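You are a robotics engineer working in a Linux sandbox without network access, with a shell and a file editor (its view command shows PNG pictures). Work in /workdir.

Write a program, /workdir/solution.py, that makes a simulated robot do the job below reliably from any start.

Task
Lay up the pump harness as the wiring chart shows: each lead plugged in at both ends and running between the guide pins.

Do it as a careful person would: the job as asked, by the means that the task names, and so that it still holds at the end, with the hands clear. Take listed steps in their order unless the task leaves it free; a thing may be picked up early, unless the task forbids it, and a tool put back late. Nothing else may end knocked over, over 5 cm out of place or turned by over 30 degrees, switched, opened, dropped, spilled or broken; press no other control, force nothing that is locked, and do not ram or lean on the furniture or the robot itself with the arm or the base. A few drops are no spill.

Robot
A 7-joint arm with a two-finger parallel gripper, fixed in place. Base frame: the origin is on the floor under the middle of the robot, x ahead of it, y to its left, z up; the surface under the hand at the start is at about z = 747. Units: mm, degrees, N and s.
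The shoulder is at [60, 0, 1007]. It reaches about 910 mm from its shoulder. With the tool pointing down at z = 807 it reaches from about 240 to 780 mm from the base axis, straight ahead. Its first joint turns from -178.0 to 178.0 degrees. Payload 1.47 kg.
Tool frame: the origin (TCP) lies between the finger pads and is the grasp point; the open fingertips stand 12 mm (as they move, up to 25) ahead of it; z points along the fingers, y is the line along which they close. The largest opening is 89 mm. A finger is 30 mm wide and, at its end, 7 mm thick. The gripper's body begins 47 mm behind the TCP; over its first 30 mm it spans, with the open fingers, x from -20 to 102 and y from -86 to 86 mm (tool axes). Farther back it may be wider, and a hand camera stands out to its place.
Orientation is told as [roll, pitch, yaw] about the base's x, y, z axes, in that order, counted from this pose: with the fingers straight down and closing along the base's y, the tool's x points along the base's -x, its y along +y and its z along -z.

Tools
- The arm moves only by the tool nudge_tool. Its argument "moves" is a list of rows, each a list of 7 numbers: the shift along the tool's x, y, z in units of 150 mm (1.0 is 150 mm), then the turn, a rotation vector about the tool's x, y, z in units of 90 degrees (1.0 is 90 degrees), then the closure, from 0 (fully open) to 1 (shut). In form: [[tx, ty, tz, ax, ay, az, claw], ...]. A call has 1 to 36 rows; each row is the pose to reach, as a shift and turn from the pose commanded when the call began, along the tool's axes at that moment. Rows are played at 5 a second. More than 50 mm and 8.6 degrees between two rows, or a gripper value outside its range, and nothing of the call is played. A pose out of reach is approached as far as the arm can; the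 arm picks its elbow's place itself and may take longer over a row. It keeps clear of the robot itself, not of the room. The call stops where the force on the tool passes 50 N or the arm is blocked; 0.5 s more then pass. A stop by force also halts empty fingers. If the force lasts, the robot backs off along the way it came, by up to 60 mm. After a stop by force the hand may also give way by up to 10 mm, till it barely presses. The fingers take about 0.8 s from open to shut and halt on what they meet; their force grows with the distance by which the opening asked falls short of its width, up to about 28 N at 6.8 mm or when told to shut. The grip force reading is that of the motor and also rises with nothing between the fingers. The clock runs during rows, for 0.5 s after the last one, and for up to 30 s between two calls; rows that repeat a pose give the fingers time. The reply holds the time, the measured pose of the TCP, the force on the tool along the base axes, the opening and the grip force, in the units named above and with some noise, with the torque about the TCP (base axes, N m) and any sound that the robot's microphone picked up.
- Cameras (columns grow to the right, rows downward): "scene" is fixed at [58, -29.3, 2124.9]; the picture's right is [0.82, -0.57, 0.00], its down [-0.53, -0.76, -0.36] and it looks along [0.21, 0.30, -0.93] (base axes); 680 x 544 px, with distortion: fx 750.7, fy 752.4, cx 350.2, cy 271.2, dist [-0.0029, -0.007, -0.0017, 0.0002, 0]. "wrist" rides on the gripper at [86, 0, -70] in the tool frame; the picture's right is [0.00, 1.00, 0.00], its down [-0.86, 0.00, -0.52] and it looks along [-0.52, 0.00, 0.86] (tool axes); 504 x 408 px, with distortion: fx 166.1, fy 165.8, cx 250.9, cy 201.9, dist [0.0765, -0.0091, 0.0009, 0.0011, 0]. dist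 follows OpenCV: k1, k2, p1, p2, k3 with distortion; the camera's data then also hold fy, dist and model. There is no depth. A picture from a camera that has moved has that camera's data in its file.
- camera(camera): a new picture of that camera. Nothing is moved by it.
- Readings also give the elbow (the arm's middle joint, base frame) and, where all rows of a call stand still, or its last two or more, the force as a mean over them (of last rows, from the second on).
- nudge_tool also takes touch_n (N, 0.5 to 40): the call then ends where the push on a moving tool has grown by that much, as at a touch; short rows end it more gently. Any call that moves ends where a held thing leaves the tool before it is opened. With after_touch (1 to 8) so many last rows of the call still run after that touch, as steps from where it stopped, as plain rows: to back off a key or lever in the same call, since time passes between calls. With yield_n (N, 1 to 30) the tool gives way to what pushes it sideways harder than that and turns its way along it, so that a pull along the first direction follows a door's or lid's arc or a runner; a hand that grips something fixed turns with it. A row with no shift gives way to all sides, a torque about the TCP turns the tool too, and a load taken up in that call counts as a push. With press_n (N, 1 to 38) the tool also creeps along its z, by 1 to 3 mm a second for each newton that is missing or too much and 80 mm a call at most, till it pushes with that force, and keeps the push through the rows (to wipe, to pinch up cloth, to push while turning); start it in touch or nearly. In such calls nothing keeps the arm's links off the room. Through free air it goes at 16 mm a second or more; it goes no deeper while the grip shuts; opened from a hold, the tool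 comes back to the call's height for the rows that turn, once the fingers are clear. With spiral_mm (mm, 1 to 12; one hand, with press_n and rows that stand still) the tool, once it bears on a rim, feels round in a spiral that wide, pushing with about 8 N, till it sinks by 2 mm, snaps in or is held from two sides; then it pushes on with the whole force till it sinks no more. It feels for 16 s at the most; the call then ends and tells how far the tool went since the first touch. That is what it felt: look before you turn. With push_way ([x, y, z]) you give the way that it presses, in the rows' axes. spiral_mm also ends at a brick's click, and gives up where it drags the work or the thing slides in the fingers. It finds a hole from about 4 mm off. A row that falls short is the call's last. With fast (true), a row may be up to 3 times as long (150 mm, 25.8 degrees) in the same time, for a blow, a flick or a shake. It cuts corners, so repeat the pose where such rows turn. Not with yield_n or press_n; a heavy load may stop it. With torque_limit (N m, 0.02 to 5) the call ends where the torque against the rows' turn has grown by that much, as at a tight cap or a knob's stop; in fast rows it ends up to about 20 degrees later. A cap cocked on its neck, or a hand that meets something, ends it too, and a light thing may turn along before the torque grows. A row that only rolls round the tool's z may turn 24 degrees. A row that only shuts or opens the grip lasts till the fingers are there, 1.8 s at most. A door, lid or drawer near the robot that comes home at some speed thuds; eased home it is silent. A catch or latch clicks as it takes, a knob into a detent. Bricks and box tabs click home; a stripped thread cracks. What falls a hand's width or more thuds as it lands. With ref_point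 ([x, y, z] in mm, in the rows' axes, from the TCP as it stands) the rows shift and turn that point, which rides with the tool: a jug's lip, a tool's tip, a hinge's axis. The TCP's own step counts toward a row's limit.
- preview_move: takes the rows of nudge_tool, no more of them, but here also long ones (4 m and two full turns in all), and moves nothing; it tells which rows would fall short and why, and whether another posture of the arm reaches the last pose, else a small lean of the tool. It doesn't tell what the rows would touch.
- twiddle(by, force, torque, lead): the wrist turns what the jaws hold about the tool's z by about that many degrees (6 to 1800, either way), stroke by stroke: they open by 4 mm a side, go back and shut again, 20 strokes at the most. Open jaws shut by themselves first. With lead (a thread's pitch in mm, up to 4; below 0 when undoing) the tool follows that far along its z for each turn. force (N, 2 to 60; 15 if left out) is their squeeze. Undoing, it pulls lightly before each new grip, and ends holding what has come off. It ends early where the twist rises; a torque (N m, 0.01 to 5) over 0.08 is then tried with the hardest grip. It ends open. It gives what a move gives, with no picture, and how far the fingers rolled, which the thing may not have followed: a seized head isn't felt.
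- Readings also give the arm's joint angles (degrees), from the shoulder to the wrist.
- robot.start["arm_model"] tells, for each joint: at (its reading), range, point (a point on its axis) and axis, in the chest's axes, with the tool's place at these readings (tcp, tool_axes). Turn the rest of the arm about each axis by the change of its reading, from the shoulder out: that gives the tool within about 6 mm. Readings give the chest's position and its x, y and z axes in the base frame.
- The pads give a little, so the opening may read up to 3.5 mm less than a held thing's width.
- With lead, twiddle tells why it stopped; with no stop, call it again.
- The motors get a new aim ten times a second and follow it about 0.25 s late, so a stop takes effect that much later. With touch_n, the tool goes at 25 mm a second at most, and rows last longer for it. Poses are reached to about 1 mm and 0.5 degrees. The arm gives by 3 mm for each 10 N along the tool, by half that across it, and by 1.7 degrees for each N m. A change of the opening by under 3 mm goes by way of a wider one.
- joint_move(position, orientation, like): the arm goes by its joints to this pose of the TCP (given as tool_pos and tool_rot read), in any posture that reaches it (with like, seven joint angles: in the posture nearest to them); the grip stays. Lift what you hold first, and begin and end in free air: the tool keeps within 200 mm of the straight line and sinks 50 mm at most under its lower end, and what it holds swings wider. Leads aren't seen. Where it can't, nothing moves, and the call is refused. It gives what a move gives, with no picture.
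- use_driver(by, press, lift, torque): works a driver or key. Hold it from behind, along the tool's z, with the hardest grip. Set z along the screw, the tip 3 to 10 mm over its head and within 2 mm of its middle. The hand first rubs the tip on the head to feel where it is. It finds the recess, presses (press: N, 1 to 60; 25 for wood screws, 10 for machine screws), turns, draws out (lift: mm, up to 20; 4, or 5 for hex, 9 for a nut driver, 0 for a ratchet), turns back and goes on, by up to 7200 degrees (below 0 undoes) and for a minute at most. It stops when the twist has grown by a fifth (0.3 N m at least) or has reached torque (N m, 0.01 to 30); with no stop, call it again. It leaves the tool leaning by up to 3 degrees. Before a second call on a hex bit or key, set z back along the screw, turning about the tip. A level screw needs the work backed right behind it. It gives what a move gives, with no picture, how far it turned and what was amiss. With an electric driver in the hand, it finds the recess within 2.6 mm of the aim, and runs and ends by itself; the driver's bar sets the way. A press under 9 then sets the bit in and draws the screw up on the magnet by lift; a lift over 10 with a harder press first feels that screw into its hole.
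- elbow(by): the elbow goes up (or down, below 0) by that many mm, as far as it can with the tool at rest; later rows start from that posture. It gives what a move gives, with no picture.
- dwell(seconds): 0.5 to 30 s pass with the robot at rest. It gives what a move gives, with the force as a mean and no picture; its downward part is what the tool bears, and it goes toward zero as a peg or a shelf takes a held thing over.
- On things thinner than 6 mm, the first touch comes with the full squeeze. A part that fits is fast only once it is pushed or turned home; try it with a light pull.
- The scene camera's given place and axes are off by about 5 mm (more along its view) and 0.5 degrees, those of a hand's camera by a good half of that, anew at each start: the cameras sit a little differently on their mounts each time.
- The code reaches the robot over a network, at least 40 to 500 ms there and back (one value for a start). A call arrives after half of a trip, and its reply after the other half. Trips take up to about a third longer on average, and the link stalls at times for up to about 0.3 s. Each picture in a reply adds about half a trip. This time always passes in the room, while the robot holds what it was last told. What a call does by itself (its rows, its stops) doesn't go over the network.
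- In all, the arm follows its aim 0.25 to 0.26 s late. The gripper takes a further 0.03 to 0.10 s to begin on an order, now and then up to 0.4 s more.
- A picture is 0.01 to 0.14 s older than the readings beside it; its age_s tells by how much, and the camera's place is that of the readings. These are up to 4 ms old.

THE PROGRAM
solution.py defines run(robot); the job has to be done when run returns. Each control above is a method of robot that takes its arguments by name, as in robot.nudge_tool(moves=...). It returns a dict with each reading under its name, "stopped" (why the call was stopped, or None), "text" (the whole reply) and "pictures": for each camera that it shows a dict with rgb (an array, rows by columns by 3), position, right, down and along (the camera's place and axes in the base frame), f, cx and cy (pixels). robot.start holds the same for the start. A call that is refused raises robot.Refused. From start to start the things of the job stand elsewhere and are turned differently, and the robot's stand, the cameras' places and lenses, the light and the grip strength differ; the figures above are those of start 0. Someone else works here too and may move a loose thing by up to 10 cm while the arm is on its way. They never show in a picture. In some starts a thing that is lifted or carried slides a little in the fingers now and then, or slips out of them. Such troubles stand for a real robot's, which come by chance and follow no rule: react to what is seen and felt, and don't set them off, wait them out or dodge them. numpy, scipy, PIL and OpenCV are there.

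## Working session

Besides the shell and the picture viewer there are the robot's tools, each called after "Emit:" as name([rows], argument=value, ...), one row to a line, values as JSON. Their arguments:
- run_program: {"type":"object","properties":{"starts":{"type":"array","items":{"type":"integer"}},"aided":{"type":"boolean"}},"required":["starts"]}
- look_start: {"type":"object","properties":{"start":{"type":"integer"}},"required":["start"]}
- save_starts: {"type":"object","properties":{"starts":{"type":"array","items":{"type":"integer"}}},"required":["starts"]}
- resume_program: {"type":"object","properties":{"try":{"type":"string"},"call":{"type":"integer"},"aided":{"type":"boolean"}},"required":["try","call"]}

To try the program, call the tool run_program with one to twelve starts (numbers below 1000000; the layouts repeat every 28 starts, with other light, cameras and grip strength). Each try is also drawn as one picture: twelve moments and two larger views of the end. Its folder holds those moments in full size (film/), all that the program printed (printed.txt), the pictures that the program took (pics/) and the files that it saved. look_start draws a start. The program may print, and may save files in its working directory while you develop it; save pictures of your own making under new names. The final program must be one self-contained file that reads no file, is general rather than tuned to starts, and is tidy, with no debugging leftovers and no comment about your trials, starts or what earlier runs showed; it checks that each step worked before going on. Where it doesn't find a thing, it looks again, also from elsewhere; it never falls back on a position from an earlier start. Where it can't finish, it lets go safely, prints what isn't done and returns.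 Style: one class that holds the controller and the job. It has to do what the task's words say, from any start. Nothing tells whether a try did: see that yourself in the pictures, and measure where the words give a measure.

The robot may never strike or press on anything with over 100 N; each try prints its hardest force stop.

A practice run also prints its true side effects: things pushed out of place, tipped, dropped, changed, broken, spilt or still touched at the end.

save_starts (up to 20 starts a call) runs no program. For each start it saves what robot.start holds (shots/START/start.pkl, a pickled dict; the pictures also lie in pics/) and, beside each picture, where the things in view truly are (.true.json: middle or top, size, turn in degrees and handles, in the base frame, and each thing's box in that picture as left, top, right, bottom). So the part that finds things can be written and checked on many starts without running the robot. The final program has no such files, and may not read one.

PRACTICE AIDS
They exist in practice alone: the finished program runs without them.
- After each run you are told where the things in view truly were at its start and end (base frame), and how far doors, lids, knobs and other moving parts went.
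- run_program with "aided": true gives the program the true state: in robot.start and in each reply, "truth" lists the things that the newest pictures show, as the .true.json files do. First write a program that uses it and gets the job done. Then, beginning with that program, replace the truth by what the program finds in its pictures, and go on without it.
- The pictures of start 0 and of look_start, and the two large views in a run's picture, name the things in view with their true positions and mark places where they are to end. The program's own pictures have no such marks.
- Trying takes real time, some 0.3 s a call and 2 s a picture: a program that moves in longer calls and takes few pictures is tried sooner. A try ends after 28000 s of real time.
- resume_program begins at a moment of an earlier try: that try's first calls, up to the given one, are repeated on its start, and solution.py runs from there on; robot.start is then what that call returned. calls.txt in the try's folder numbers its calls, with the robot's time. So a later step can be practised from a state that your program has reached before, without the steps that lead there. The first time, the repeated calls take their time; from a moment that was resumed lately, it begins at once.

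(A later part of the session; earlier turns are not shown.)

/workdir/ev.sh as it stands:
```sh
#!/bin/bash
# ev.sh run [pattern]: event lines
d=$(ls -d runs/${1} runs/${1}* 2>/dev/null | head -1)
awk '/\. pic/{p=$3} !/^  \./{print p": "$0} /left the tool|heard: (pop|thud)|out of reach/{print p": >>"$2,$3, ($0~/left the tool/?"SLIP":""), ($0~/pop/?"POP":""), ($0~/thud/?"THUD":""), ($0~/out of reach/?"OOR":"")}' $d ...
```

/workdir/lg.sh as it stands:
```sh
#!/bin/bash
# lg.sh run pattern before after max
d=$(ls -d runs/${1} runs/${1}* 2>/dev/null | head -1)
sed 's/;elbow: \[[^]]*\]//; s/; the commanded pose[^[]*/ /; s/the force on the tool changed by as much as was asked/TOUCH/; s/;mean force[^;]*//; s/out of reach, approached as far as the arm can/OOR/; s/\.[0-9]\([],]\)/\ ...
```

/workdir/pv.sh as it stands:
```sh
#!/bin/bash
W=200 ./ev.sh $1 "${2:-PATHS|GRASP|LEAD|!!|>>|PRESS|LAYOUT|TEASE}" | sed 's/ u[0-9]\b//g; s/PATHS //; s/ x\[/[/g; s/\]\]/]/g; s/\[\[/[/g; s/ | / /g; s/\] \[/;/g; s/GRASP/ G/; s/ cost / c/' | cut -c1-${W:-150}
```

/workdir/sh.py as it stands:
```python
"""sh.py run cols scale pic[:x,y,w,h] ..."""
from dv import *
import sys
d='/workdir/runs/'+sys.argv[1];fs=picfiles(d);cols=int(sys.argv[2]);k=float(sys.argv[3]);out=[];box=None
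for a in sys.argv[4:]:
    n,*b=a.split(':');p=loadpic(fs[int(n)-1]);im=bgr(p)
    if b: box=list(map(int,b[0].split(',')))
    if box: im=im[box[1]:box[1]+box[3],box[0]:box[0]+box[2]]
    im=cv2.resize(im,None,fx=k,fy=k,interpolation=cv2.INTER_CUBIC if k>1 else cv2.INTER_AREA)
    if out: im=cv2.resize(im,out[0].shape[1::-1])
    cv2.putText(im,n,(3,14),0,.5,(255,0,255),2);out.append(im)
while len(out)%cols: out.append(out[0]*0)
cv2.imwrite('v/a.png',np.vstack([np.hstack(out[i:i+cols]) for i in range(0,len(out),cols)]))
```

Emit:
run_program(starts=[135,136,137,138])

```text
start 135: the program ran to its end; ended at 1573 s after 708 calls; force stops 0; side effects: none; picture: runs/032_start135/film.png
truly, at the start (base frame, mm): red harness lead middle [456.0, 383.0, 744.0]; red harness plug middle [322.0, 391.0, 746.0], turned -85.0 degrees; red harness plug middle [327.0, 349.0, 746.0], turned -86.0 degrees; blue harness lead middle [499.0, -261.0, 743.0]; yellow harness lead middle [534.0, -282.0, 744.0]; yellow harness plug middle [401.0, -325.0, 746.0], turned -66.0 degrees; yellow harness plug middle [434.0, -359.0, 746.0], turned -66.0 degrees; green harness lead middle [374.0, 526.0, 743.0]; green harness plug middle [241.0, 512.0, 746.0], turned -74.0 degrees; green harness plug middle [253.0, 470.0, 746.0], turned -74.0 degrees; black harness lead middle [431.0, 339.0, 743.0]; black harness plug middle [299.0, 298.0, 746.0], turned -66.0 degrees; black harness plug middle [330.0, 262.0, 746.0], turned -72.0 degrees
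truly, at the end (base frame, mm): red harness lead middle [431.0, 45.0, 817.0]; red harness plug middle [501.0, 185.0, 785.0], turned 144.0 degrees; red harness plug middle [387.0, -85.0, 785.0], turned -6.0 degrees; blue harness lead middle [472.0, 45.0, 809.0]; blue harness plug middle [463.0, 185.0, 785.0], turned -172.0 degrees; blue harness plug middle [501.0, -85.0, 785.0], turned 38.0 degrees; yellow harness lead middle [418.0, 39.0, 818.0]; yellow harness plug middle [425.0, 186.0, 785.0], turned -174.0 degrees; yellow harness plug middle [349.0, -84.0, 786.0], turned -5.0 degrees; green harness lead middle [433.0, 57.0, 821.0]; green harness plug middle [387.0, 186.0, 785.0], turned -84.0 degrees; green harness plug middle [463.0, -85.0, 785.0], turned -7.0 degrees; black harness lead middle [406.0, 59.0, 828.0]; black harness plug middle [349.0, 185.0, 785.0], turned -130.0 degrees; black harness plug middle [425.0, -85.0, 785.0], turned -5.0 degrees; wiring chart middle [710.0, 63.0, 873.0], turned -106.0 degrees
5 of 5 leads are plugged in and run between the guide pins

start 136: the program ran to its end; ended at 1323 s after 710 calls; force stops 0; side effects: none; picture: runs/032_start136/film.png
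truly, at the start (base frame, mm): red harness lead middle [549.0, 331.0, 744.0]; red harness plug middle [421.0, 324.0, 746.0], turned -78.0 degrees; red harness plug middle [420.0, 284.0, 746.0], turned -74.0 degrees; blue harness lead middle [410.0, -210.0, 743.0]; blue harness plug middle [293.0, -143.0, 746.0], turned -85.0 degrees; blue harness plug middle [296.0, -187.0, 746.0], turned -85.0 degrees; yellow harness lead middle [569.0, -414.0, 743.0]; yellow harness plug middle [473.0, -322.0, 746.0], turned -124.0 degrees; yellow harness plug middle [448.0, -358.0, 746.0], turned -125.0 degrees; green harness lead middle [526.0, 398.0, 743.0]; green harness plug middle [418.0, 473.0, 746.0], turned -112.0 degrees; green harness plug middle [396.0, 435.0, 746.0], turned -112.0 degrees; black harness lead middle [481.0, 236.0, 743.0]; black harness plug middle [351.0, 267.0, 746.0], turned -94.0 degrees; black harness plug middle [348.0, 223.0, 746.0], turned -94.0 degrees
truly, at the end (base frame, mm): red harness lead middle [493.0, 12.0, 815.0]; red harness plug middle [551.0, 136.0, 785.0], turned 139.0 degrees; red harness plug middle [437.0, -135.0, 785.0], turned -6.0 degrees; blue harness lead middle [494.0, 8.0, 798.0]; blue harness plug middle [513.0, 135.0, 785.0], turned -175.0 degrees; blue harness plug middle [551.0, -135.0, 785.0], turned 153.0 degrees; yellow harness lead middle [447.0, -6.0, 818.0]; yellow harness plug middle [475.0, 136.0, 785.0], turned -175.0 degrees; yellow harness plug middle [399.0, -135.0, 785.0], turned 33.0 degrees; green harness lead middle [487.0, 7.0, 822.0]; green harness plug middle [437.0, 135.0, 785.0], turned -129.0 degrees; green harness plug middle [513.0, -135.0, 785.0], turned -4.0 degrees; black harness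 lead middle [465.0, 7.0, 815.0]; black harness plug middle [399.0, 135.0, 785.0], turned 142.0 degrees; black harness plug middle [475.0, -135.0, 786.0], turned -6.0 degrees
5 of 5 leads are plugged in and run between the guide pins

start 137: the program ran to its end; ended at 1847 s after 894 calls; force stops 0; side effects: none; picture: runs/032_start137/film.png
truly, at the start (base frame, mm): red harness lead middle [304.0, 680.0, 743.0]; red harness plug middle [202.0, 601.0, 746.0], turned -53.0 degrees; red harness plug middle [229.0, 566.0, 746.0], turned -53.0 degrees; blue harness lead middle [646.0, 249.0, 744.0]; blue harness plug middle [516.0, 218.0, 746.0], turned -67.0 degrees; blue harness plug middle [534.0, 177.0, 746.0], turned -65.0 degrees; yellow harness lead middle [722.0, 217.0, 744.0]; yellow harness plug middle [606.0, 159.0, 746.0], turned -53.0 degrees; yellow harness plug middle [627.0, 119.0, 746.0], turned -52.0 degrees; green harness lead middle [179.0, 723.0, 743.0]; green harness plug middle [62.0, 658.0, 746.0], turned -51.0 degrees; green harness plug middle [90.0, 624.0, 746.0], turned -51.0 degrees; black harness lead middle [282.0, 589.0, 743.0]; black harness plug middle [162.0, 530.0, 746.0], turned -54.0 degrees; black harness plug middle [188.0, 494.0, 746.0], turned -54.0 degrees
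truly, at the end (base frame, mm): red harness lead middle [447.0, 447.0, 816.0]; red harness plug middle [511.0, 320.0, 785.0], turned 23.0 degrees; red harness plug middle [400.0, 591.0, 785.0], turned 73.0 degrees; blue harness lead middle [473.0, 475.0, 810.0]; blue harness plug middle [373.0, 564.0, 785.0], turned -112.0 degrees; blue harness plug middle [591.0, 400.0, 786.0], turned 108.0 degrees; yellow harness lead middle [456.0, 424.0, 786.0]; yellow harness plug middle [484.0, 292.0, 785.0], turned -145.0 degrees; yellow harness plug middle [347.0, 537.0, 785.0], turned -113.0 degrees; green harness lead middle [448.0, 459.0, 821.0]; green harness plug middle [319.0, 511.0, 785.0], turned -79.0 degrees; green harness plug middle [564.0, 373.0, 785.0], turned 35.0 degrees; black harness lead middle [434.0, 437.0, 817.0]; black harness plug middle [293.0, 484.0, 785.0], turned 139.0 degrees
red: the fingers met something beside the plug
red: the fingers met something beside the plug
5 of 5 leads are plugged in and run between the guide pins

start 138: the program ran to its end; ended at 1253 s after 693 calls; force stops 0; side effects: none; picture: runs/032_start138/film.png
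truly, at the start (base frame, mm): red harness lead middle [188.0, 683.0, 758.0]; red harness plug middle [68.0, 637.0, 746.0], turned -59.0 degrees; red harness plug middle [91.0, 599.0, 746.0], turned -59.0 degrees; blue harness lead middle [399.0, 187.0, 743.0]; blue harness plug middle [277.0, 202.0, 746.0], turned -31.0 degrees; blue harness plug middle [314.0, 179.0, 746.0], turned -31.0 degrees; yellow harness lead middle [598.0, 210.0, 743.0]; yellow harness plug middle [505.0, 115.0, 746.0], turned -35.0 degrees; yellow harness plug middle [541.0, 90.0, 746.0], turned -35.0 degrees; green harness lead middle [90.0, 606.0, 743.0]; green harness plug middle [-32.0, 550.0, 746.0], turned -56.0 degrees; green harness plug middle [-7.0, 514.0, 746.0], turned -56.0 degrees; black harness lead middle [136.0, 566.0, 743.0]; black harness plug middle [27.0, 483.0, 746.0], turned -27.0 degrees; black harness plug middle [66.0, 463.0, 746.0], turned -27.0 degrees
truly, at the end (base frame, mm): red harness lead middle [333.0, 419.0, 808.0]; red harness plug middle [405.0, 284.0, 785.0], turned 42.0 degrees; red harness plug middle [294.0, 556.0, 785.0], turned -160.0 degrees; blue harness lead middle [363.0, 432.0, 806.0]; blue harness plug middle [485.0, 365.0, 785.0], turned -6.0 degrees; blue harness plug middle [267.0, 529.0, 785.0], turned -118.0 degrees; yellow harness lead middle [337.0, 388.0, 821.0]; yellow harness plug middle [240.0, 502.0, 785.0], turned -123.0 degrees; yellow harness plug middle [378.0, 257.0, 786.0], turned 39.0 degrees; green harness lead middle [336.0, 417.0, 819.0]; green harness plug middle [213.0, 475.0, 785.0], turned 178.0 degrees; green harness plug middle [459.0, 338.0, 785.0], turned 41.0 degrees; black harness lead middle [320.0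, 403.0, 817.0]; black harness plug middle [186.0, 448.0, 785.0], turned -176.0 degrees; black harness plug middle [432.0, 311.0, 785.0], turned 41.0 degrees
red: the fingers did not close on the plug alone
5 of 5 leads are plugged in and run between the guide pins
```

```bash
cd /workdir; ./ev.sh 031_start126 | grep -v SEAT | cut -c1-170
```

```text
13: LEAD black
16: PLUG black fit 0.70 at [-159 211 -27] h -0 p -1
19: PLUG black fit 0.90 at [-160 166 -27] h -1 p -1
19: DEPTH 4.7 4.7 0.0 5
19: SPOT [-49 282 -28]
22: PLUG black fit 0.60 at [-75 225 -25] h -108 p -18
25: PLUG black fit 0.89 at [-74 225 -22] h -85 p 23
25: DEPTH 7 7.0 0.0 5
32: PATHS bla:458 x[[46 19]] u0
32: LAY black 239
32: GRASP 458 258 [60.5 10.7 9 0.9] h 50 t -25 r 0.0 cost 4.4
40: PATHS bla:454 x[[5 -8]] u2
46: LEAD blue
49: PLUG blue fit 0.72 at [-195 -293 -27] h -5 p 1
52: PLUG blue fit 0.96 at [-191 -249 -27] h -5 p 0
52: DEPTH 4.6 5.3 0.0 5
52: SPOT [ 53 -285 -28]
55: PLUG blue fit 0.95 at [ 62 -232 -22] h 83 p 27
58: PLUG blue fit 0.95 at [ 62 -232 -23] h 83 p 21
58: DEPTH 7 7.0 0.0 5
65: PATHS blu:448 x[[158 -30]] u0 | bla:456 x[[6 -10]] u0
65: LAY blue 217
65: GRASP 448 192 [149.7 35.9 -18.3 0.9] h 134 t 0 r -6.0 cost 12.0
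73: PATHS blu:452 x[[9 -10]] u0 | bla:460 x[[6 -10]] u0
79: LEAD yellow
82: PLUG yellow fit 0.86 at [-117 -367 -26] h 3 p -3
85: PLUG yellow fit 0.98 at [-117 -367 -26] h 3 p -0
85: DEPTH 5.3 5.3 0.0 5
85: SPOT [ -49 -282 -28]
88: PLUG yellow fit 0.83 at [ -49 -235 -24] h 65 p 9
91: PLUG yellow fit 0.99 at [ -50 -236 -26] h 65 p 7
91: DEPTH 7 7.0 0.0 5
98: PATHS blu:450 x[[8 -7]] u0 | yel:450 x[[76 49]] u0 | bla:456 x[[6 -11]] u0
98: LAY yellow 215
98: GRASP 450 194 [ 87.8 -18.8 49.3 0.9] h -63 t 4 r 0.0 cost 1.7
106: PATHS blu:454 x[[9 -13]] u2 | yel:450 x[[8 -4]] u0 | bla:460 x[[1 -10]] u0
109: LEAD red
112: PLUG red fit 0.81 at [-107 303 -26] h 8 p -2
115: PLUG red fit 0.92 at [-107 303 -27] h 6 p -1
115: DEPTH 4.1 -7.2 0.0 5
115: !! red: the fingers met something beside the plug
119: PLUG red fit 0.81 at [-107 303 -26] h 8 p -2
122: PLUG red fit 0.90 at [-83 319 -26] h 15 p -1
122: DEPTH 5.6 0.3 0.0 5
122: !! red: the fingers met something beside the plug
126: PLUG red fit 0.81 at [-107 303 -27] h 6 p -1
126: SPOT [ 56 246 -28]
133: TEASE 30 0
133: GRASP 306 30 [-33 333 -28.8 1 ] h 15 t 0 r 0.0 cost -0.8
136: PLUG red fit 0.86 at [-103 281 -26] h -19 p -5
139: PLUG red fit 0.93 at [ 1 270 -26] h -84 p 3
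139: DEPTH 6.1 2.9 0.0 5
139: SPOT [ 63 273 -28]
142: PLUG red fit 0.97 at [ 30 235 -26] h -127 p 4
145: PLUG red fit 0.99 at [ 30 235 -27] h -127 p 0
145: DEPTH 4.5 4.5 0.0 5
152: PATHS red:458 x[[110 131]] u0 | blu:450 x[[9 -8]] u10 | yel:452 x[[8 -5]] u0 | bla:466 x[[0 -8]] u0
152: LAY red 236
152: GRASP 458 216 [111.5 -18.1 122.4 0.7] h -95 t -22 r 0.0 cost 7.5
160: PATHS red:468 x[[12 140]] u0 | blu:452 x[[9 -13]] u0 | yel:448 x[[7 -2]] u0 | bla:460 x[[3 -13]] u0
160: LAY red 259
160: GRASP 468 238 [ 13.2 -6.1 135.5 0.8] h -70 t -25 r 0.0 cost 7.2
161: >>648 1228s POP 
168: PRESS 1 True 0.036438812812169395
168: PRESS D True 0.0
168: PRESS 2 True 0.6102548440297445
168: PRESS A True 0.40683913230895996
168: PRESS 3 True 0.6409650530133929
168: PRESS E True 0.5591292608351934
168: PRESS 5 True 0.46528784434000653
168: PRESS C True 0.38994398571196054
168: PATHS yel:448 x[[7 -5]] u0 | bla:460 x[[5 -10]] u0
168: LEAD green
171: PLUG green fit 0.73 at [-180 395 -28] h -7 p 2
174: PLUG green fit 0.97 at [-180 395 -26] h -5 p -2
174: DEPTH 4.6 4.6 0.0 5
174: SPOT [-54 275 -28]
177: PLUG green fit 0.70 at [-64 239 -21] h -63 p 9
180: PLUG green fit 0.96 at [-65 239 -24] h -63 p 16
180: DEPTH 7 7.4 0.0 5
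187: PATHS yel:448 x[[7 -5]] u0 | gre:454 x[[105 34]] u0 | bla:456 x[[4 -11]] u0
187: LAY green 227
187: GRASP 454 246 [125.8 27.9 27.8 0.9] h 76 t 0 r -2.0 cost 1.6
195: PATHS yel:450 x[[7 -2]] u0 | gre:454 x[[3 -2]] u0 | bla:458 x[[7 -13]] u0
202: PATHS yel:450 x[[8 -2]] u0 | gre:456 x[[3 -2]] u0 | bla:462 x[[8 -15]] u0
202: LEAD blue
226: SPOT [ 21 253 -28]
233: TEASE 30 32.0
233: GRASP 418 22 [44.8 97 66.4 0.9] h -82 t 14 r 0.0 cost 3.6
257: SPOT [ 21 253 -28]
264: TEASE 110 32.0
264: GRASP 418 54 [50.6 65.9 70.7 0.9] h -82 t -4 r 0.0 cost 3.8
288: SPOT [ 21 253 -28]
295: TEASE 60 30.0
295: GRASP 420 30 [48.4 94.7 73.9 0.9] h -75 t 16 r 0.0 cost 1.7
319: SPOT [ 21 253 -28]
326: TEASE 170 30.0
326: GRASP 420 138 [34.7 41.8 17.6 0.9] h 12 t 25 r 0.0 cost 4.4
350: SPOT [ 21 253 -28]
357: TEASE 30 36.0
357: GRASP 414 22 [46.3 94.4 71.9 0.8] h -78 t 25 r 0.0 cost 7.6
381: SPOT [ 21 253 -28]
388: TEASE 110 34.0
388: GRASP 416 74 [50.5 56 93.6 0.9] h -82 t 1 r 0.0 cost 2.0
412: SPOT [ 21 253 -28]
419: TEASE 60 28.0
419: GRASP 422 26 [ 39.2 103.8 64.2 1 ] h -83 t 25 r 0.0 cost 1.6
443: SPOT [ 21 253 -28]
450: TEASE 170 32.0
450: GRASP 418 74 [46.6 58.8 90.4 0.8] h -82 t 1 r 0.0 cost 9.6
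```

```bash
cd /workdir; ./pv.sh 031_start132 | cut -c1-130; echo; ./pv.sh 032_start137 | cut -c1-130
```

```text
13: LEAD black
32: bla:460[-173 34]
32:  G 460 258 [-143.3 -39.8 55 0.7] h -15 t -5 r 0.0 c5.7
40: bla:458[-152 65]
40:  G 458 248 [-119.3 -17.2 92.9 0.8] h -49 t 1 r 0.0 c5.6
48: bla:458[-129 95]
48:  G 458 240 [-127 -3.7 95 0.8] h -53 t 1 r 0.0 c3.2
56: bla:460[-123 92]
56:  G 460 258 [-107.5 -20 91.5 0.8] h -43 t -18 r 0.0 c5.2
64: bla:462[-114 99]
70: LEAD blue
89: blu:450[159 -29] bla:460[-114 100]
89:  G 450 192 [149.1 36.1 -18.4 0.9] h 135 t 0 r -4.0 c13.4
97: blu:452[12 -17] bla:462[-114 99]
97:  G 462 260 [-98.5 -19.5 99.4 0.8] h -44 t -16 r 0.0 c4.9
105: blu:450[12 -16] bla:462[-112 102]
105:  G 462 242 [-107.7 -6.6 103.4 0.8] h -54 t 8 r 0.0 c4.0
113: blu:452[12 -16] bla:464[-117 103]
113:  G 464 242 [-118.3 1.4 103.5 0.8] h -50 t 1 r 0.0 c3.6
121: blu:452[12 -16] bla:464[-95 106]
127: LEAD red
146: red:454[120 15] blu:452[12 -16] bla:462[-95 106]
146:  G 454 222 [114.7 -13.6 8.4 1 ] h 56 t 11 r -2.0 c2.4
154: red:458[1 1] blu:454[12 -15] bla:462[-95 106]
154:  G 462 260 [-83.5 -12.7 101.6 0.7] h -47 t -25 r 0.0 c6.5
162: red:456[6 -11] blu:448[12 -14] u12 bla:462[-85 110]
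162:  G 462 242 [-84.8 0.2 109.9 0.8] h -53 t -2 r 0.0 c3.3
163: >>675 1230s POP 
170: PRESS 1 True 0.6308817636399042
170: PRESS D True 0.45247613816034227
170: PRESS 2 True 0.5414024194081625
170: PRESS A True 0.3042278516860235
170: PRESS 5 True 0.411205564226423
170: PRESS C True 0.01128575773466201
170: red:458[6 -5] blu:450[12 -18]
176: LEAD yellow
195: red:458[5 -4] blu:452[12 -14] yel:446[34 26]
195:  G 446 220 [ 35.6 -52.5 2.4 1 ] h 59 t -1 r 0.0 c2.7
203: red:460[-2 -10] blu:448[12 -13] yel:448[6 -1]
203: LEAD green
222: red:458[-2 -11] blu:452[12 -15] yel:450[6 -1] gre:456[106 66]
222:  G 456 268 [120.5 15 67.2 0.7] h 51 t 6 r 0.0 c8.6
230: red:460[1 -12] blu:450[12 -10] yel:450[5 -6] gre:454[3 -7]
237: red:462[5 -13] blu:454[13 -13] yel:452[5 -7] gre:454[3 -7]
237: LEAD black
295: TEASE 30 28.0
295:  G 422 62 [-20.5 36.6 -13.9 0.8] h 62 t -1 r 0.0 c20.1
326: red:458[-3 -7] blu:452[12 -8] u12 yel:452[6 -8] gre:454[7 3] bla:460[-73 90]
326:  G 460 258 [-37.3 -37.1 82.2 0.8] h -101 t -8 r 0.0 c3.3
334: red:464[1 -15] blu:452[10 -13] yel:452[6 -6] gre:454[3 -7] bla:454[4 70]
334:  G 454 274 [ -4.2 -34.1 64.4 0.9] h 50 t 5 r 0.0 c1.7
342: red:464[10 -17] blu:450[8 -5] yel:452[5 -3] gre:454[-1 -7] bla:456[9 93]
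342:  G 456 242 [ 9 7 94.4 0.9] h -84 t -7 r 0.0 c1.2
350: red:462[1 -18] blu:452[12 -9] yel:448[4 -3] gre:456[-6 -8] bla:460[0 73]
350:  G 460 258 [ -0.3 -16.4 67.8 1 ] h -102 t -20 r 0.0 c1.4
358: red:468[11 -17] blu:452[10 -7] yel:450[6 0] gre:456[1 -12] bla:458[6 16]
365: red:464[6 -17] blu:452[9 -7] yel:448[5 0] gre:454[0 -10] bla:458[6 16]
365: !! 5 of 5 leads are plugged in and run between the guide pins

15: LEAD blue
28: >>108 240s OOR
35: blu:450[121 -14]
35:  G 450 244 [114.2 -50.4 -15.5 1 ] h -133 t 0 r 0.0 c7.4
43: blu:450[63 -9]
43:  G 450 202 [ 50.6 -10.1 -15.5 0.9] h 34 t 0 r 0.0 c6.0
51: blu:450[7 -11]
57: LEAD black
85: blu:450[7 -11] bla:456[11 42]
85:  G 456 204 [ 0.9 44.9 -16.5 0.9] h -5 t 0 r 0.0 c7.9
93: blu:450[14 -17] bla:456[-2 -1]
99: LEAD yellow
121: blu:456[12 -17] yel:454[43 98] bla:452[25 55]
121:  G 454 200 [ 54.7 -23.3 116 0.7] h -62 t 19 r 0.0 c6.5
129: blu:450[10 -11] yel:450[39 84] bla:452[40 51]
129:  G 452 198 [13.8 35.5 1.1 0.9] h -21 t -21 r 0.0 c9.0
137: blu:448[12 -11] yel:450[42 82] bla:454[0 0]
137:  G 450 212 [ 45.2 -25.2 85.8 0.9] h -78 t 5 r 0.0 c2.0
145: blu:452[10 -8] yel:452[8 14] bla:458[-4 -4]
148: LEAD green
167: blu:450[12 -11] yel:452[8 14] gre:456[88 59] bla:456[-3 -4]
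167:  G 456 248 [118.3 25.7 54.8 0.7] h 64 t 0 r 0.0 c3.8
175: blu:448[12 -11] yel:454[8 -3] gre:454[9 4] bla:460[5 0]
175: LEAD red
181: !! red: the fingers met something beside the plug
188: !! red: the fingers met something beside the plug
199: TEASE 30 0
199:  G 236 30 [-19.2 307.1 -28.7 1 ] h -10 t 0 r 0.0 c-0.3
218: red:460[-21 19] blu:448[15 -14] u16 yel:454[9 -4] gre:456[6 6] bla:458[1 1]
218:  G 460 176 [43.6 9.5 57.2 0.9] h 84 t 25 r 0.0 c20.5
226: red:450[-58 1] blu:448[12 -8] yel:450[4 -2] gre:454[9 -2] bla:452[-2 1]
226:  G 450 274 [-60.2 -3.2 3.6 1 ] h 59 t -25 r 0.0 c3.3
234: red:454[27 24;24 2;-6 9] blu:452[12 -14] u14 yel:456[5 -1] gre:456[12 -7] bla:460[-6 0]
241: red:452[27 24;25 2;-6 10] blu:450[12 -11] u12 yel:454[4 1] gre:456[12 -7] bla:458[-5 -3]
241: !! 5 of 5 leads are plugged in and run between the guide pins
```

```bash
cd /workdir; python3 sh.py 031_start126 3 1.1 115 116 123 133 136 139 142 145 146 149 152 153
```

```text
(no output)
```

View /workdir/v/a.png

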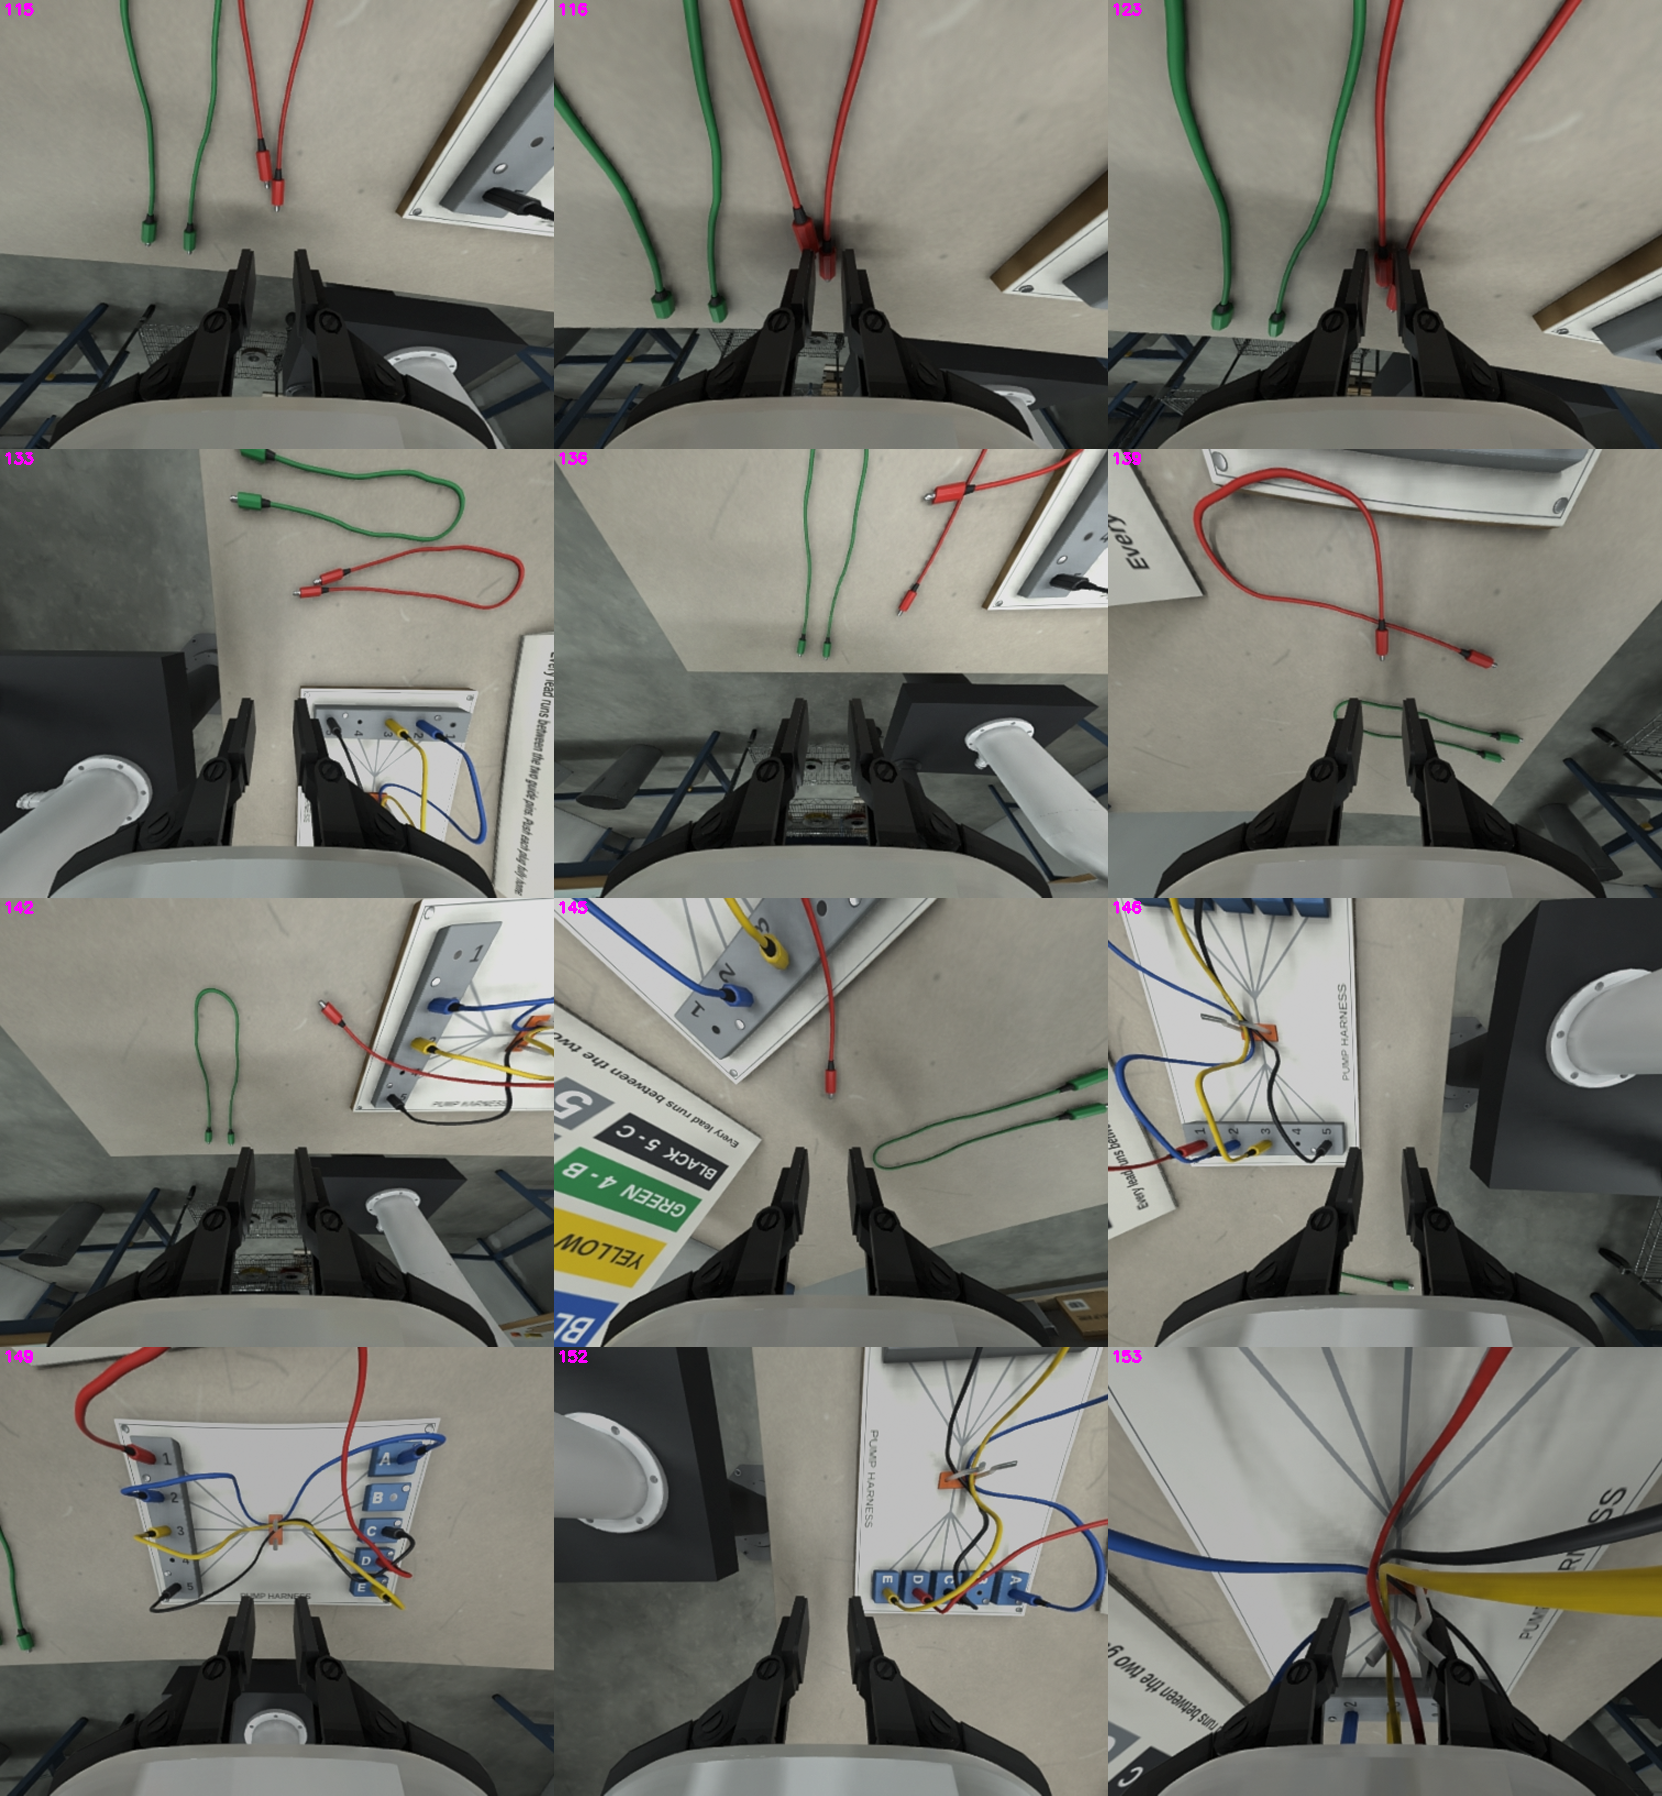

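```bash
cd /workdir; W=210 ./lg.sh 031_start126 'GRASP 458 216' 0 13 1; W=210 ./lg.sh 031_start126 'GRASP 468 238' 0 14 1; grep -n "PRESS" -A9 runs/031_start126/log.txt | cut -c1-190 | head -60;  python3 sh.py 031_start126 3 1.1 154 157 160 161 162 163 165 167 168 199 227 228
```

```text
GRASP 458 216 [111.5 -18.1 122.4   0] h -95 t -22 r 0.0 cost 7.5
  . 600 1132s 12  P: [404 -84 948];F: [-0 0 0];op: 26.2 [-36 -25 18 144 15 57 -59]
  . 601 1135s 12  P: [507 -56 947];F: [0 -0 0];op: 26.2 [-42 5 34 114 2 70 28]
  . 602 1137s joint 0  P: [508 -56 948];F: [-0 0 -0];op: 26.2 [-17 4 8 114 4 70 26]
  . 603 1140s 11  P: [583 -38 944];F: [0 0 0];op: 26.2 [-17 14 4 105 23 66 72]
  . 604 1141s 2  P: [583 -38 944];F: [-0 0 -0];op: 18.1 [-17 14 4 105 23 66 72]
  . 605 1143s 9 {'touch_n': 5.0} P: [586 -23 909];F: [0 0 1];op: 18.1 [-15 16 5 108 23 60 73]
  . 606 1145s 2  P: [586 -23 909];F: [0 0 -0];op: 2.6 [-15 16 5 108 23 60 73]
  . 607 1151s 14 {'touch_n': 4} P: [475 18 883];F: [-0 -0 0];op: 2.6 [-7 -4 9 136 1 48 92]
  . 608 1156s 20 {'touch_n': 4} P: [473 18 787];F: [-0 -0 1];op: 2.6;stopped in row 20: TOUCH [-6 9 8 140 -3 31 94]
  . 609 1157s 2 {'touch_n': 4} P: [483 19 787];F: [-1 -1 1];op: 2.6 [-6 10 8 138 -3 32 95]
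  . 610 1159s 2  P: [484 20 787];F: [-0 -0 1];op: 43.5 [-6 10 8 138 -3 32 95]
  . 612 1160s 2  P: [483 22 787];F: [0 -0 0];op: 43.5 [-6 10 8 138 -3 32 95]
  . 613 1162s 6  P: [483 21 858];F: [-0 0 -0];op: 43.5 [-6 1 9 136 0 44 93]
GRASP 468 238 [ 13.2  -6.1 135.5   0] h -70 t -25 r 0.0 cost 7.2
  . 633 1197s 11  P: [379 -100 953];F: [-0 -0 0];op: 25.5 [-35 -28 14 146 12 61 -66]
  . 634 1200s 11  P: [450 -55 956];F: [-0 0 -0];op: 25.5 [-45 -4 34 121 6 75 12]
  . 635 1202s joint 0  P: [450 -55 956];F: [-0 -1 0];op: 25.5 [-9 -4 0 121 3 75 14]
  . 636 1204s 9  P: [497 -27 956];F: [-0 -0 -0];op: 25.5 [-12 5 -3 113 21 77 49]
  . 637 1206s 2  P: [496 -27 956];F: [-0 0 0];op: 17.8 [-12 5 -3 113 21 77 48]
  . 638 1208s 9 {'touch_n': 5.0} P: [488 -12 921];F: [0 0 0];op: 17.8 [-10 5 -2 119 22 71 48]
  . 639 1210s 2  P: [488 -12 922];F: [0 0 0];op: 3.0 [-10 5 -2 119 22 71 48]
  . 640 1213s 7 {'touch_n': 4} P: [475 18 885];F: [0 -0 0];op: 3.0 [-4 -4 7 136 0 48 92]
  . 641 1218s 21 {'touch_n': 4} P: [475 19 789];F: [0 -0 1];op: 3.0;stopped in row 21: TOUCH [-4 9 6 140 -2 31 94]
  . 642 1219s 2 {'touch_n': 4} P: [483 19 790];F: [-0 0 -0];op: 3.0 [-4 10 6 138 -2 32 94]
  . 643 1221s 2  P: [484 19 790];F: [-0 -0 0];op: 44.3 [-4 10 6 138 -2 32 94]
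  . 645 1222s 2  P: [484 22 790];F: [0 0 -0];op: 44.3 [-3 10 6 138 -2 32 94]
  . 646 1224s 6  P: [483 21 860];F: [0 -0 1];op: 44.3 [-3 0 6 136 0 44 93]
  . 647 1225s 2  P: [483 21 860];F: [-0 0 -0];op: 26.5 [-3 0 6 136 0 44 93]
751:PRESS 1 True 0.036438812812169395
752-  . 666 1258s nudge 15  P: [411.9, -0.7, 948.2];F: [1.3, -0.7, 0.5];op: 26.5;elbow: [-70.8, 106.2, 1253.0] [-31, -42, 28, 159, 40, 43, -45]
753-  . 667 1262s nudge 15  P: [530.1, 159.6, 947.6];F: [-0.8, 0.2, 0.5];op: 26.5;elbow: [70.5, 258.6, 1149.5] [-81, -61, 87, 109, 34, 72, 70]
754-  . 668 1264s joint 0  P: [530.5, 160.9, 945.0];F: [-0.1, 0.3, 0.6];op: 26.5;elbow: [153.5, 56.8, 1282.7] [30, 11, 1, 109, -30, 70, 117]
755-  . 669 1268s nudge 13  P: [544.8, 192.5, 801.8];F: [0.2, -0.5, -0.3];op: 26.5;elbow: [249.2, 220.8, 1061.3] [51, 70, -10, 65, -50, 110, 140]
756-  . 670 1269s nudge 2  P: [544.9, 192.6, 802.0];F: [0.4, 0.5, 0.0];mean force: [-0.1, -0.26, -0.22];op: 22.3;elbow: [249.2, 220.8, 1061.3] [51, 70, -10, 65, -50, 110, 140]
757-  . 671 1272s nudge 9 {'touch_n': 5.0} P: [549.1, 154.7, 801.1];F: [0.4, -1.1, 2.3];op: 22.3;elbow: [252.0, 213.2, 1083.7];stopped in row 9: the force on the tool changed by as much as w
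758-  . 672 1273s nudge 2  P: [549.4, 156.4, 801.5];F: [-1.1, 1.0, 5.3];mean force: [-0.98, 0.28, 4.44];op: 0.0;elbow: [254.2, 210.6, 1084.3] [50, 65, -10, 74, -51, 105, 142]
759-  . 673 1275s nudge 2  P: [549.2, 156.5, 801.5];F: [0.8, 0.0, 0.6];mean force: [0.14, 0.09, 0.92];op: 19.9;elbow: [253.7, 213.2, 1086.2] [50, 65, -10, 74, -51, 105, 142]
760-  . 674 1276s nudge 4  P: [544.7, 193.4, 799.9];F: [-0.6, -0.6, 0.4];op: 19.9;elbow: [249.7, 223.1, 1061.6] [52, 69, -10, 65, -49, 109, 140]
--
762:PRESS D True 0.0
763-  . 676 1281s nudge 13  P: [529.2, 144.6, 945.9];F: [0.3, 0.3, -0.3];op: 26.2;elbow: [135.3, 42.7, 1290.4] [31, 7, -1, 115, -33, 65, 112]
764-  . 677 1284s nudge 13  P: [473.5, -21.1, 942.9];F: [-0.8, 0.8, -0.3];op: 26.2;elbow: [-23.7, -102.2, 1273.2] [35, -33, -44, 156, -33, 23, 8]
765-  . 678 1286s joint 0  P: [472.6, -20.7, 944.6];F: [0.8, 0.0, 0.0];op: 26.2;elbow: [-21.3, 1.3, 1292.7] [-3, -26, -1, 157, 18, 20, -28]
766-  . 679 1290s nudge 13  P: [430.8, -181.7, 945.5];F: [0.1, 0.2, -0.5];op: 26.2;elbow: [125.6, -28.1, 1294.1] [13, 5, -54, 118, 29, 79, -136]
767-  . 680 1292s joint 0  P: [432.2, -181.2, 945.4];F: [0.0, 0.2, -0.6];op: 26.2;elbow: [111.1, -42.9, 1296.9] [-36, 3, -3, 118, 26, 78, -133]
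768-  . 681 1294s nudge 11  P: [432.2, -194.3, 801.8];F: [-1.0, -0.6, -0.2];op: 26.2;elbow: [216.4, -224.4, 1129.8] [-55, 56, 2, 88, 44, 110, -155]
769-  . 682 1296s nudge 2  P: [432.1, -194.3, 801.7];F: [0.3, 0.4, -0.8];mean force: [0.08, -0.1, -0.12];op: 21.9;elbow: [216.4, -224.4, 1129.8] [-55, 56, 2, 89, 44, 110, -155]
770-  . 683 1298s nudge 9 {'touch_n': 5.0} P: [433.3, -151.3, 799.6];F: [0.5, 0.7, -0.6];op: 21.9;elbow: [217.3, -209.0, 1148.1] [-53, 52, 3, 98, 46, 104, -157]
771-  . 684 1300s nudge 2  P: [433.3, -151.4, 799.6];F: [1.6, -0.2, -1.0];mean force: [0.08, -0.09, -0.13];op: 0.0;elbow: [217.3, -209.0, 1148.1] [-53, 52, 3, 98, 46, 104, -157]
--
775:PRESS 2 True 0.6102548440297445
776-  . 688 1307s nudge 13  P: [436.8, -142.6, 946.5];F: [-0.3, -0.5, 0.4];op: 26.0;elbow: [70.6, -8.1, 1304.2] [-38, -7, 2, 131, 32, 67, -118]
777-  . 689 1310s nudge 13  P: [464.9, 21.4, 943.7];F: [-0.9, -0.6, -0.4];op: 26.0;elbow: [-34.7, 130.3, 1259.0] [-40, -39, 50, 156, 45, 27, -16]
778-  . 690 1312s joint 0  P: [463.5, 19.7, 944.7];F: [0.5, -0.9, -0.5];op: 26.0;elbow: [-29.6, -3.3, 1287.7] [3, -28, 1, 159, -18, 20, 28]
779-  . 691 1316s nudge 13  P: [507.1, 179.1, 944.4];F: [0.4, 0.1, -0.3];op: 26.0;elbow: [190.9, 26.7, 1272.1] [-5, 18, 44, 104, -38, 84, 135]
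780-  . 692 1318s joint 0  P: [508.4, 179.4, 945.4];F: [0.1, 0.0, 0.2];op: 26.0;elbow: [162.5, 67.6, 1277.7] [34, 14, 0, 105, -27, 78, 128]
781-  . 693 1320s nudge 11  P: [507.1, 193.9, 804.1];F: [0.4, -0.7, 0.1];op: 26.0;elbow: [239.1, 223.0, 1089.0] [53, 64, -7, 74, -48, 110, 146]
782-  . 694 1322s nudge 2  P: [507.1, 193.9, 804.2];F: [0.8, -0.1, 0.4];mean force: [0.12, -0.01, -0.4];op: 21.9;elbow: [239.1, 223.0, 1089.0] [53, 64, -7, 75, -48, 110, 146]
783-  . 695 1324s nudge 9 {'touch_n': 5.0} P: [510.0, 168.6, 801.0];F: [0.8, -0.6, 2.7];op: 21.9;elbow: [240.2, 217.1, 1103.4];stopped in row 7: the force on the tool changed by as much as w
784-  . 696 1325s nudge 2  P: [510.1, 169.5, 801.2];F: [0.0, 0.8, 5.8];mean force: [0.43, 0.02, 4.79];op: 0.1;elbow: [239.5, 219.1, 1101.0] [52, 62, -8, 80, -49, 107, 147]
--
788:PRESS A True 0.40683913230895996
789-  . 700 1334s nudge 13  P: [508.0, 144.0, 944.7];F: [-0.5, -0.3, -0.4];op: 25.8;elbow: [124.6, 37.8, 1294.8] [32, 4, -1, 119, -33, 66, 113]
790-  . 701 1337s nudge 13  P: [519.1, -20.8, 941.7];F: [0.0, 1.1, -0.1];op: 25.8;elbow: [28.8, -79.7, 1293.4] [41, -21, -48, 148, -21, 19, 0]
791-  . 702 1339s joint 0  P: [518.6, -21.0, 945.0];F: [0.0, 1.2, -0.3];op: 25.8;elbow: [29.3, -1.2, 1304.5] [-2, -16, -1, 149, 19, 18, -29]
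792-  . 703 1342s nudge 13  P: [545.6, -179.9, 944.4];F: [-0.3, -0.6, -0.3];op: 25.8;elbow: [207.2, -45.9, 1260.8] [-8, 22, -29, 96, 36, 83, -131]
793-  . 704 1345s nudge 11  P: [544.1, -192.4, 801.8];F: [0.3, -0.3, -0.5];op: 25.8;elbow: [275.8, -196.3, 1059.1] [-40, 69, -10, 64, 64, 118, -145]
794-  . 705 1346s nudge 2  P: [544.1, -192.4, 801.9];F: [0.0, 0.0, -0.1];mean force: [0.12, -0.24, 0.15];op: 21.6;elbow: [276.9, -197.3, 1064.7] [-40, 69, -10, 64, 64, 118, -145]
795-  . 706 1348s nudge 8 {'touch_n': 5.0} P: [548.7, -153.8, 799.6];F: [0.3, 0.6, 0.2];op: 21.6;elbow: [285.8, -175.9, 1085.7] [-36, 65, -11, 74, 65, 115, -148]
796-  . 707 1350s nudge 2  P: [548.7, -154.2, 799.8];F: [0.4, -0.6, 0.3];mean force: [0.08, -0.29, 0.42];op: 12.2;elbow: [285.8, -175.9, 1085.7] [-36, 65, -11, 73, 65, 115, -148]
797-  . 708 1353s nudge 21 {'touch_n': 22} P: [549.1, -154.3, 799.6];F: [-3.3, -0.7, 1.1];op: 12.2;elbow: [285.5, -176.3, 1079.3];stopped in row 12: the force on the tool changed by as much 
--
801:PRESS 3 True 0.6409650530133929
802-  . 712 1360s nudge 13  P: [537.0, -142.8, 944.1];F: [-0.3, 0.9, -0.4];op: 26.0;elbow: [154.8, -30.9, 1288.0] [-2, 10, -29, 113, 38, 68, -114]
803-  . 713 1364s nudge 13  P: [494.6, 21.9, 943.8];F: [-0.3, 0.6, -0.4];op: 26.0;elbow: [3.6, 44.4, 1298.9] [-20, -23, 26, 154, 5, 18, 12]
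804-  . 714 1367s nudge 13  P: [472.1, 181.0, 942.6];F: [-0.8, 0.5, 0.8];op: 26.0;elbow: [59.5, 188.1, 1238.0] [-73, -36, 97, 113, 8, 72, 104]
805-  . 715 1370s joint 0  P: [470.0, 179.9, 945.3];F: [0.1, 0.3, 0.0];op: 26.0;elbow: [138.5, 52.5, 1287.6] [34, 8, 3, 112, -26, 78, 130]
806-  . 716 1373s nudge 11  P: [469.5, 191.8, 800.4];F: [-0.3, 0.7, -0.1];op: 26.0;elbow: [229.2, 221.4, 1109.6] [53, 60, -3, 83, -48, 110, 151]
807-  . 717 1374s nudge 2  P: [469.5, 191.8, 800.4];F: [-0.1, 0.4, 0.6];mean force: [0.05, -0.05, -0.15];op: 22.3;elbow: [229.2, 221.4, 1109.6] [53, 60, -3, 83, -48, 110, 151]
808-  . 718 1376s nudge 8 {'touch_n': 5.0} P: [473.2, 152.3, 800.8];F: [0.3, 0.0, -0.6];op: 22.3;elbow: [233.0, 210.0, 1132.6] [51, 55, -4, 91, -49, 106, 152]
809-  . 719 1378s nudge 2  P: [473.1, 152.5, 800.7];F: [0.1, -0.9, -0.7];mean force: [-0.24, -0.09, 0.11];op: 12.0;elbow: [233.0, 210.0, 1132.6] [51, 55, -4, 91, -49, 106, 152]
810-  . 720 1380s nudge 22 {'touch_n': 22} P: [473.2, 152.5, 800.3];F: [-0.1, -0.1, 0.4];op: 12.0;elbow: [232.6, 206.4, 1128.2];stopped in row 11: the force on the tool changed by as much as
--
814:PRESS E True 0.5591292608351934
815-  . 724 1388s nudge 13  P: [457.6, 143.6, 944.0];F: [-0.4, -0.3, -0.2];op: 25.5;elbow: [89.3, 17.5, 1304.4] [34, -4, 0, 128, -32, 65, 116]
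816-  . 725 1391s nudge 13  P: [418.9, -20.9, 942.6];F: [0.2, 0.4, 0.0];op: 25.5;elbow: [-89.0, -145.3, 1221.9] [33, -51, -46, 164, -48, 34, 17]
817-  . 726 1395s nudge 13  P: [397.1, -182.0, 941.9];F: [0.5, 0.4, 0.4];op: 25.5;elbow: [-37.1, -264.8, 1103.7] [59, -73, -76, 122, -38, 87, -80]
818-  . 727 1397s joint 0  P: [394.4, -181.4, 945.0];F: [-0.3, 0.8, 0.0];op: 25.5;elbow: [86.8, -27.4, 1303.5] [-38, -2, -5, 124, 24, 78, -136]
```

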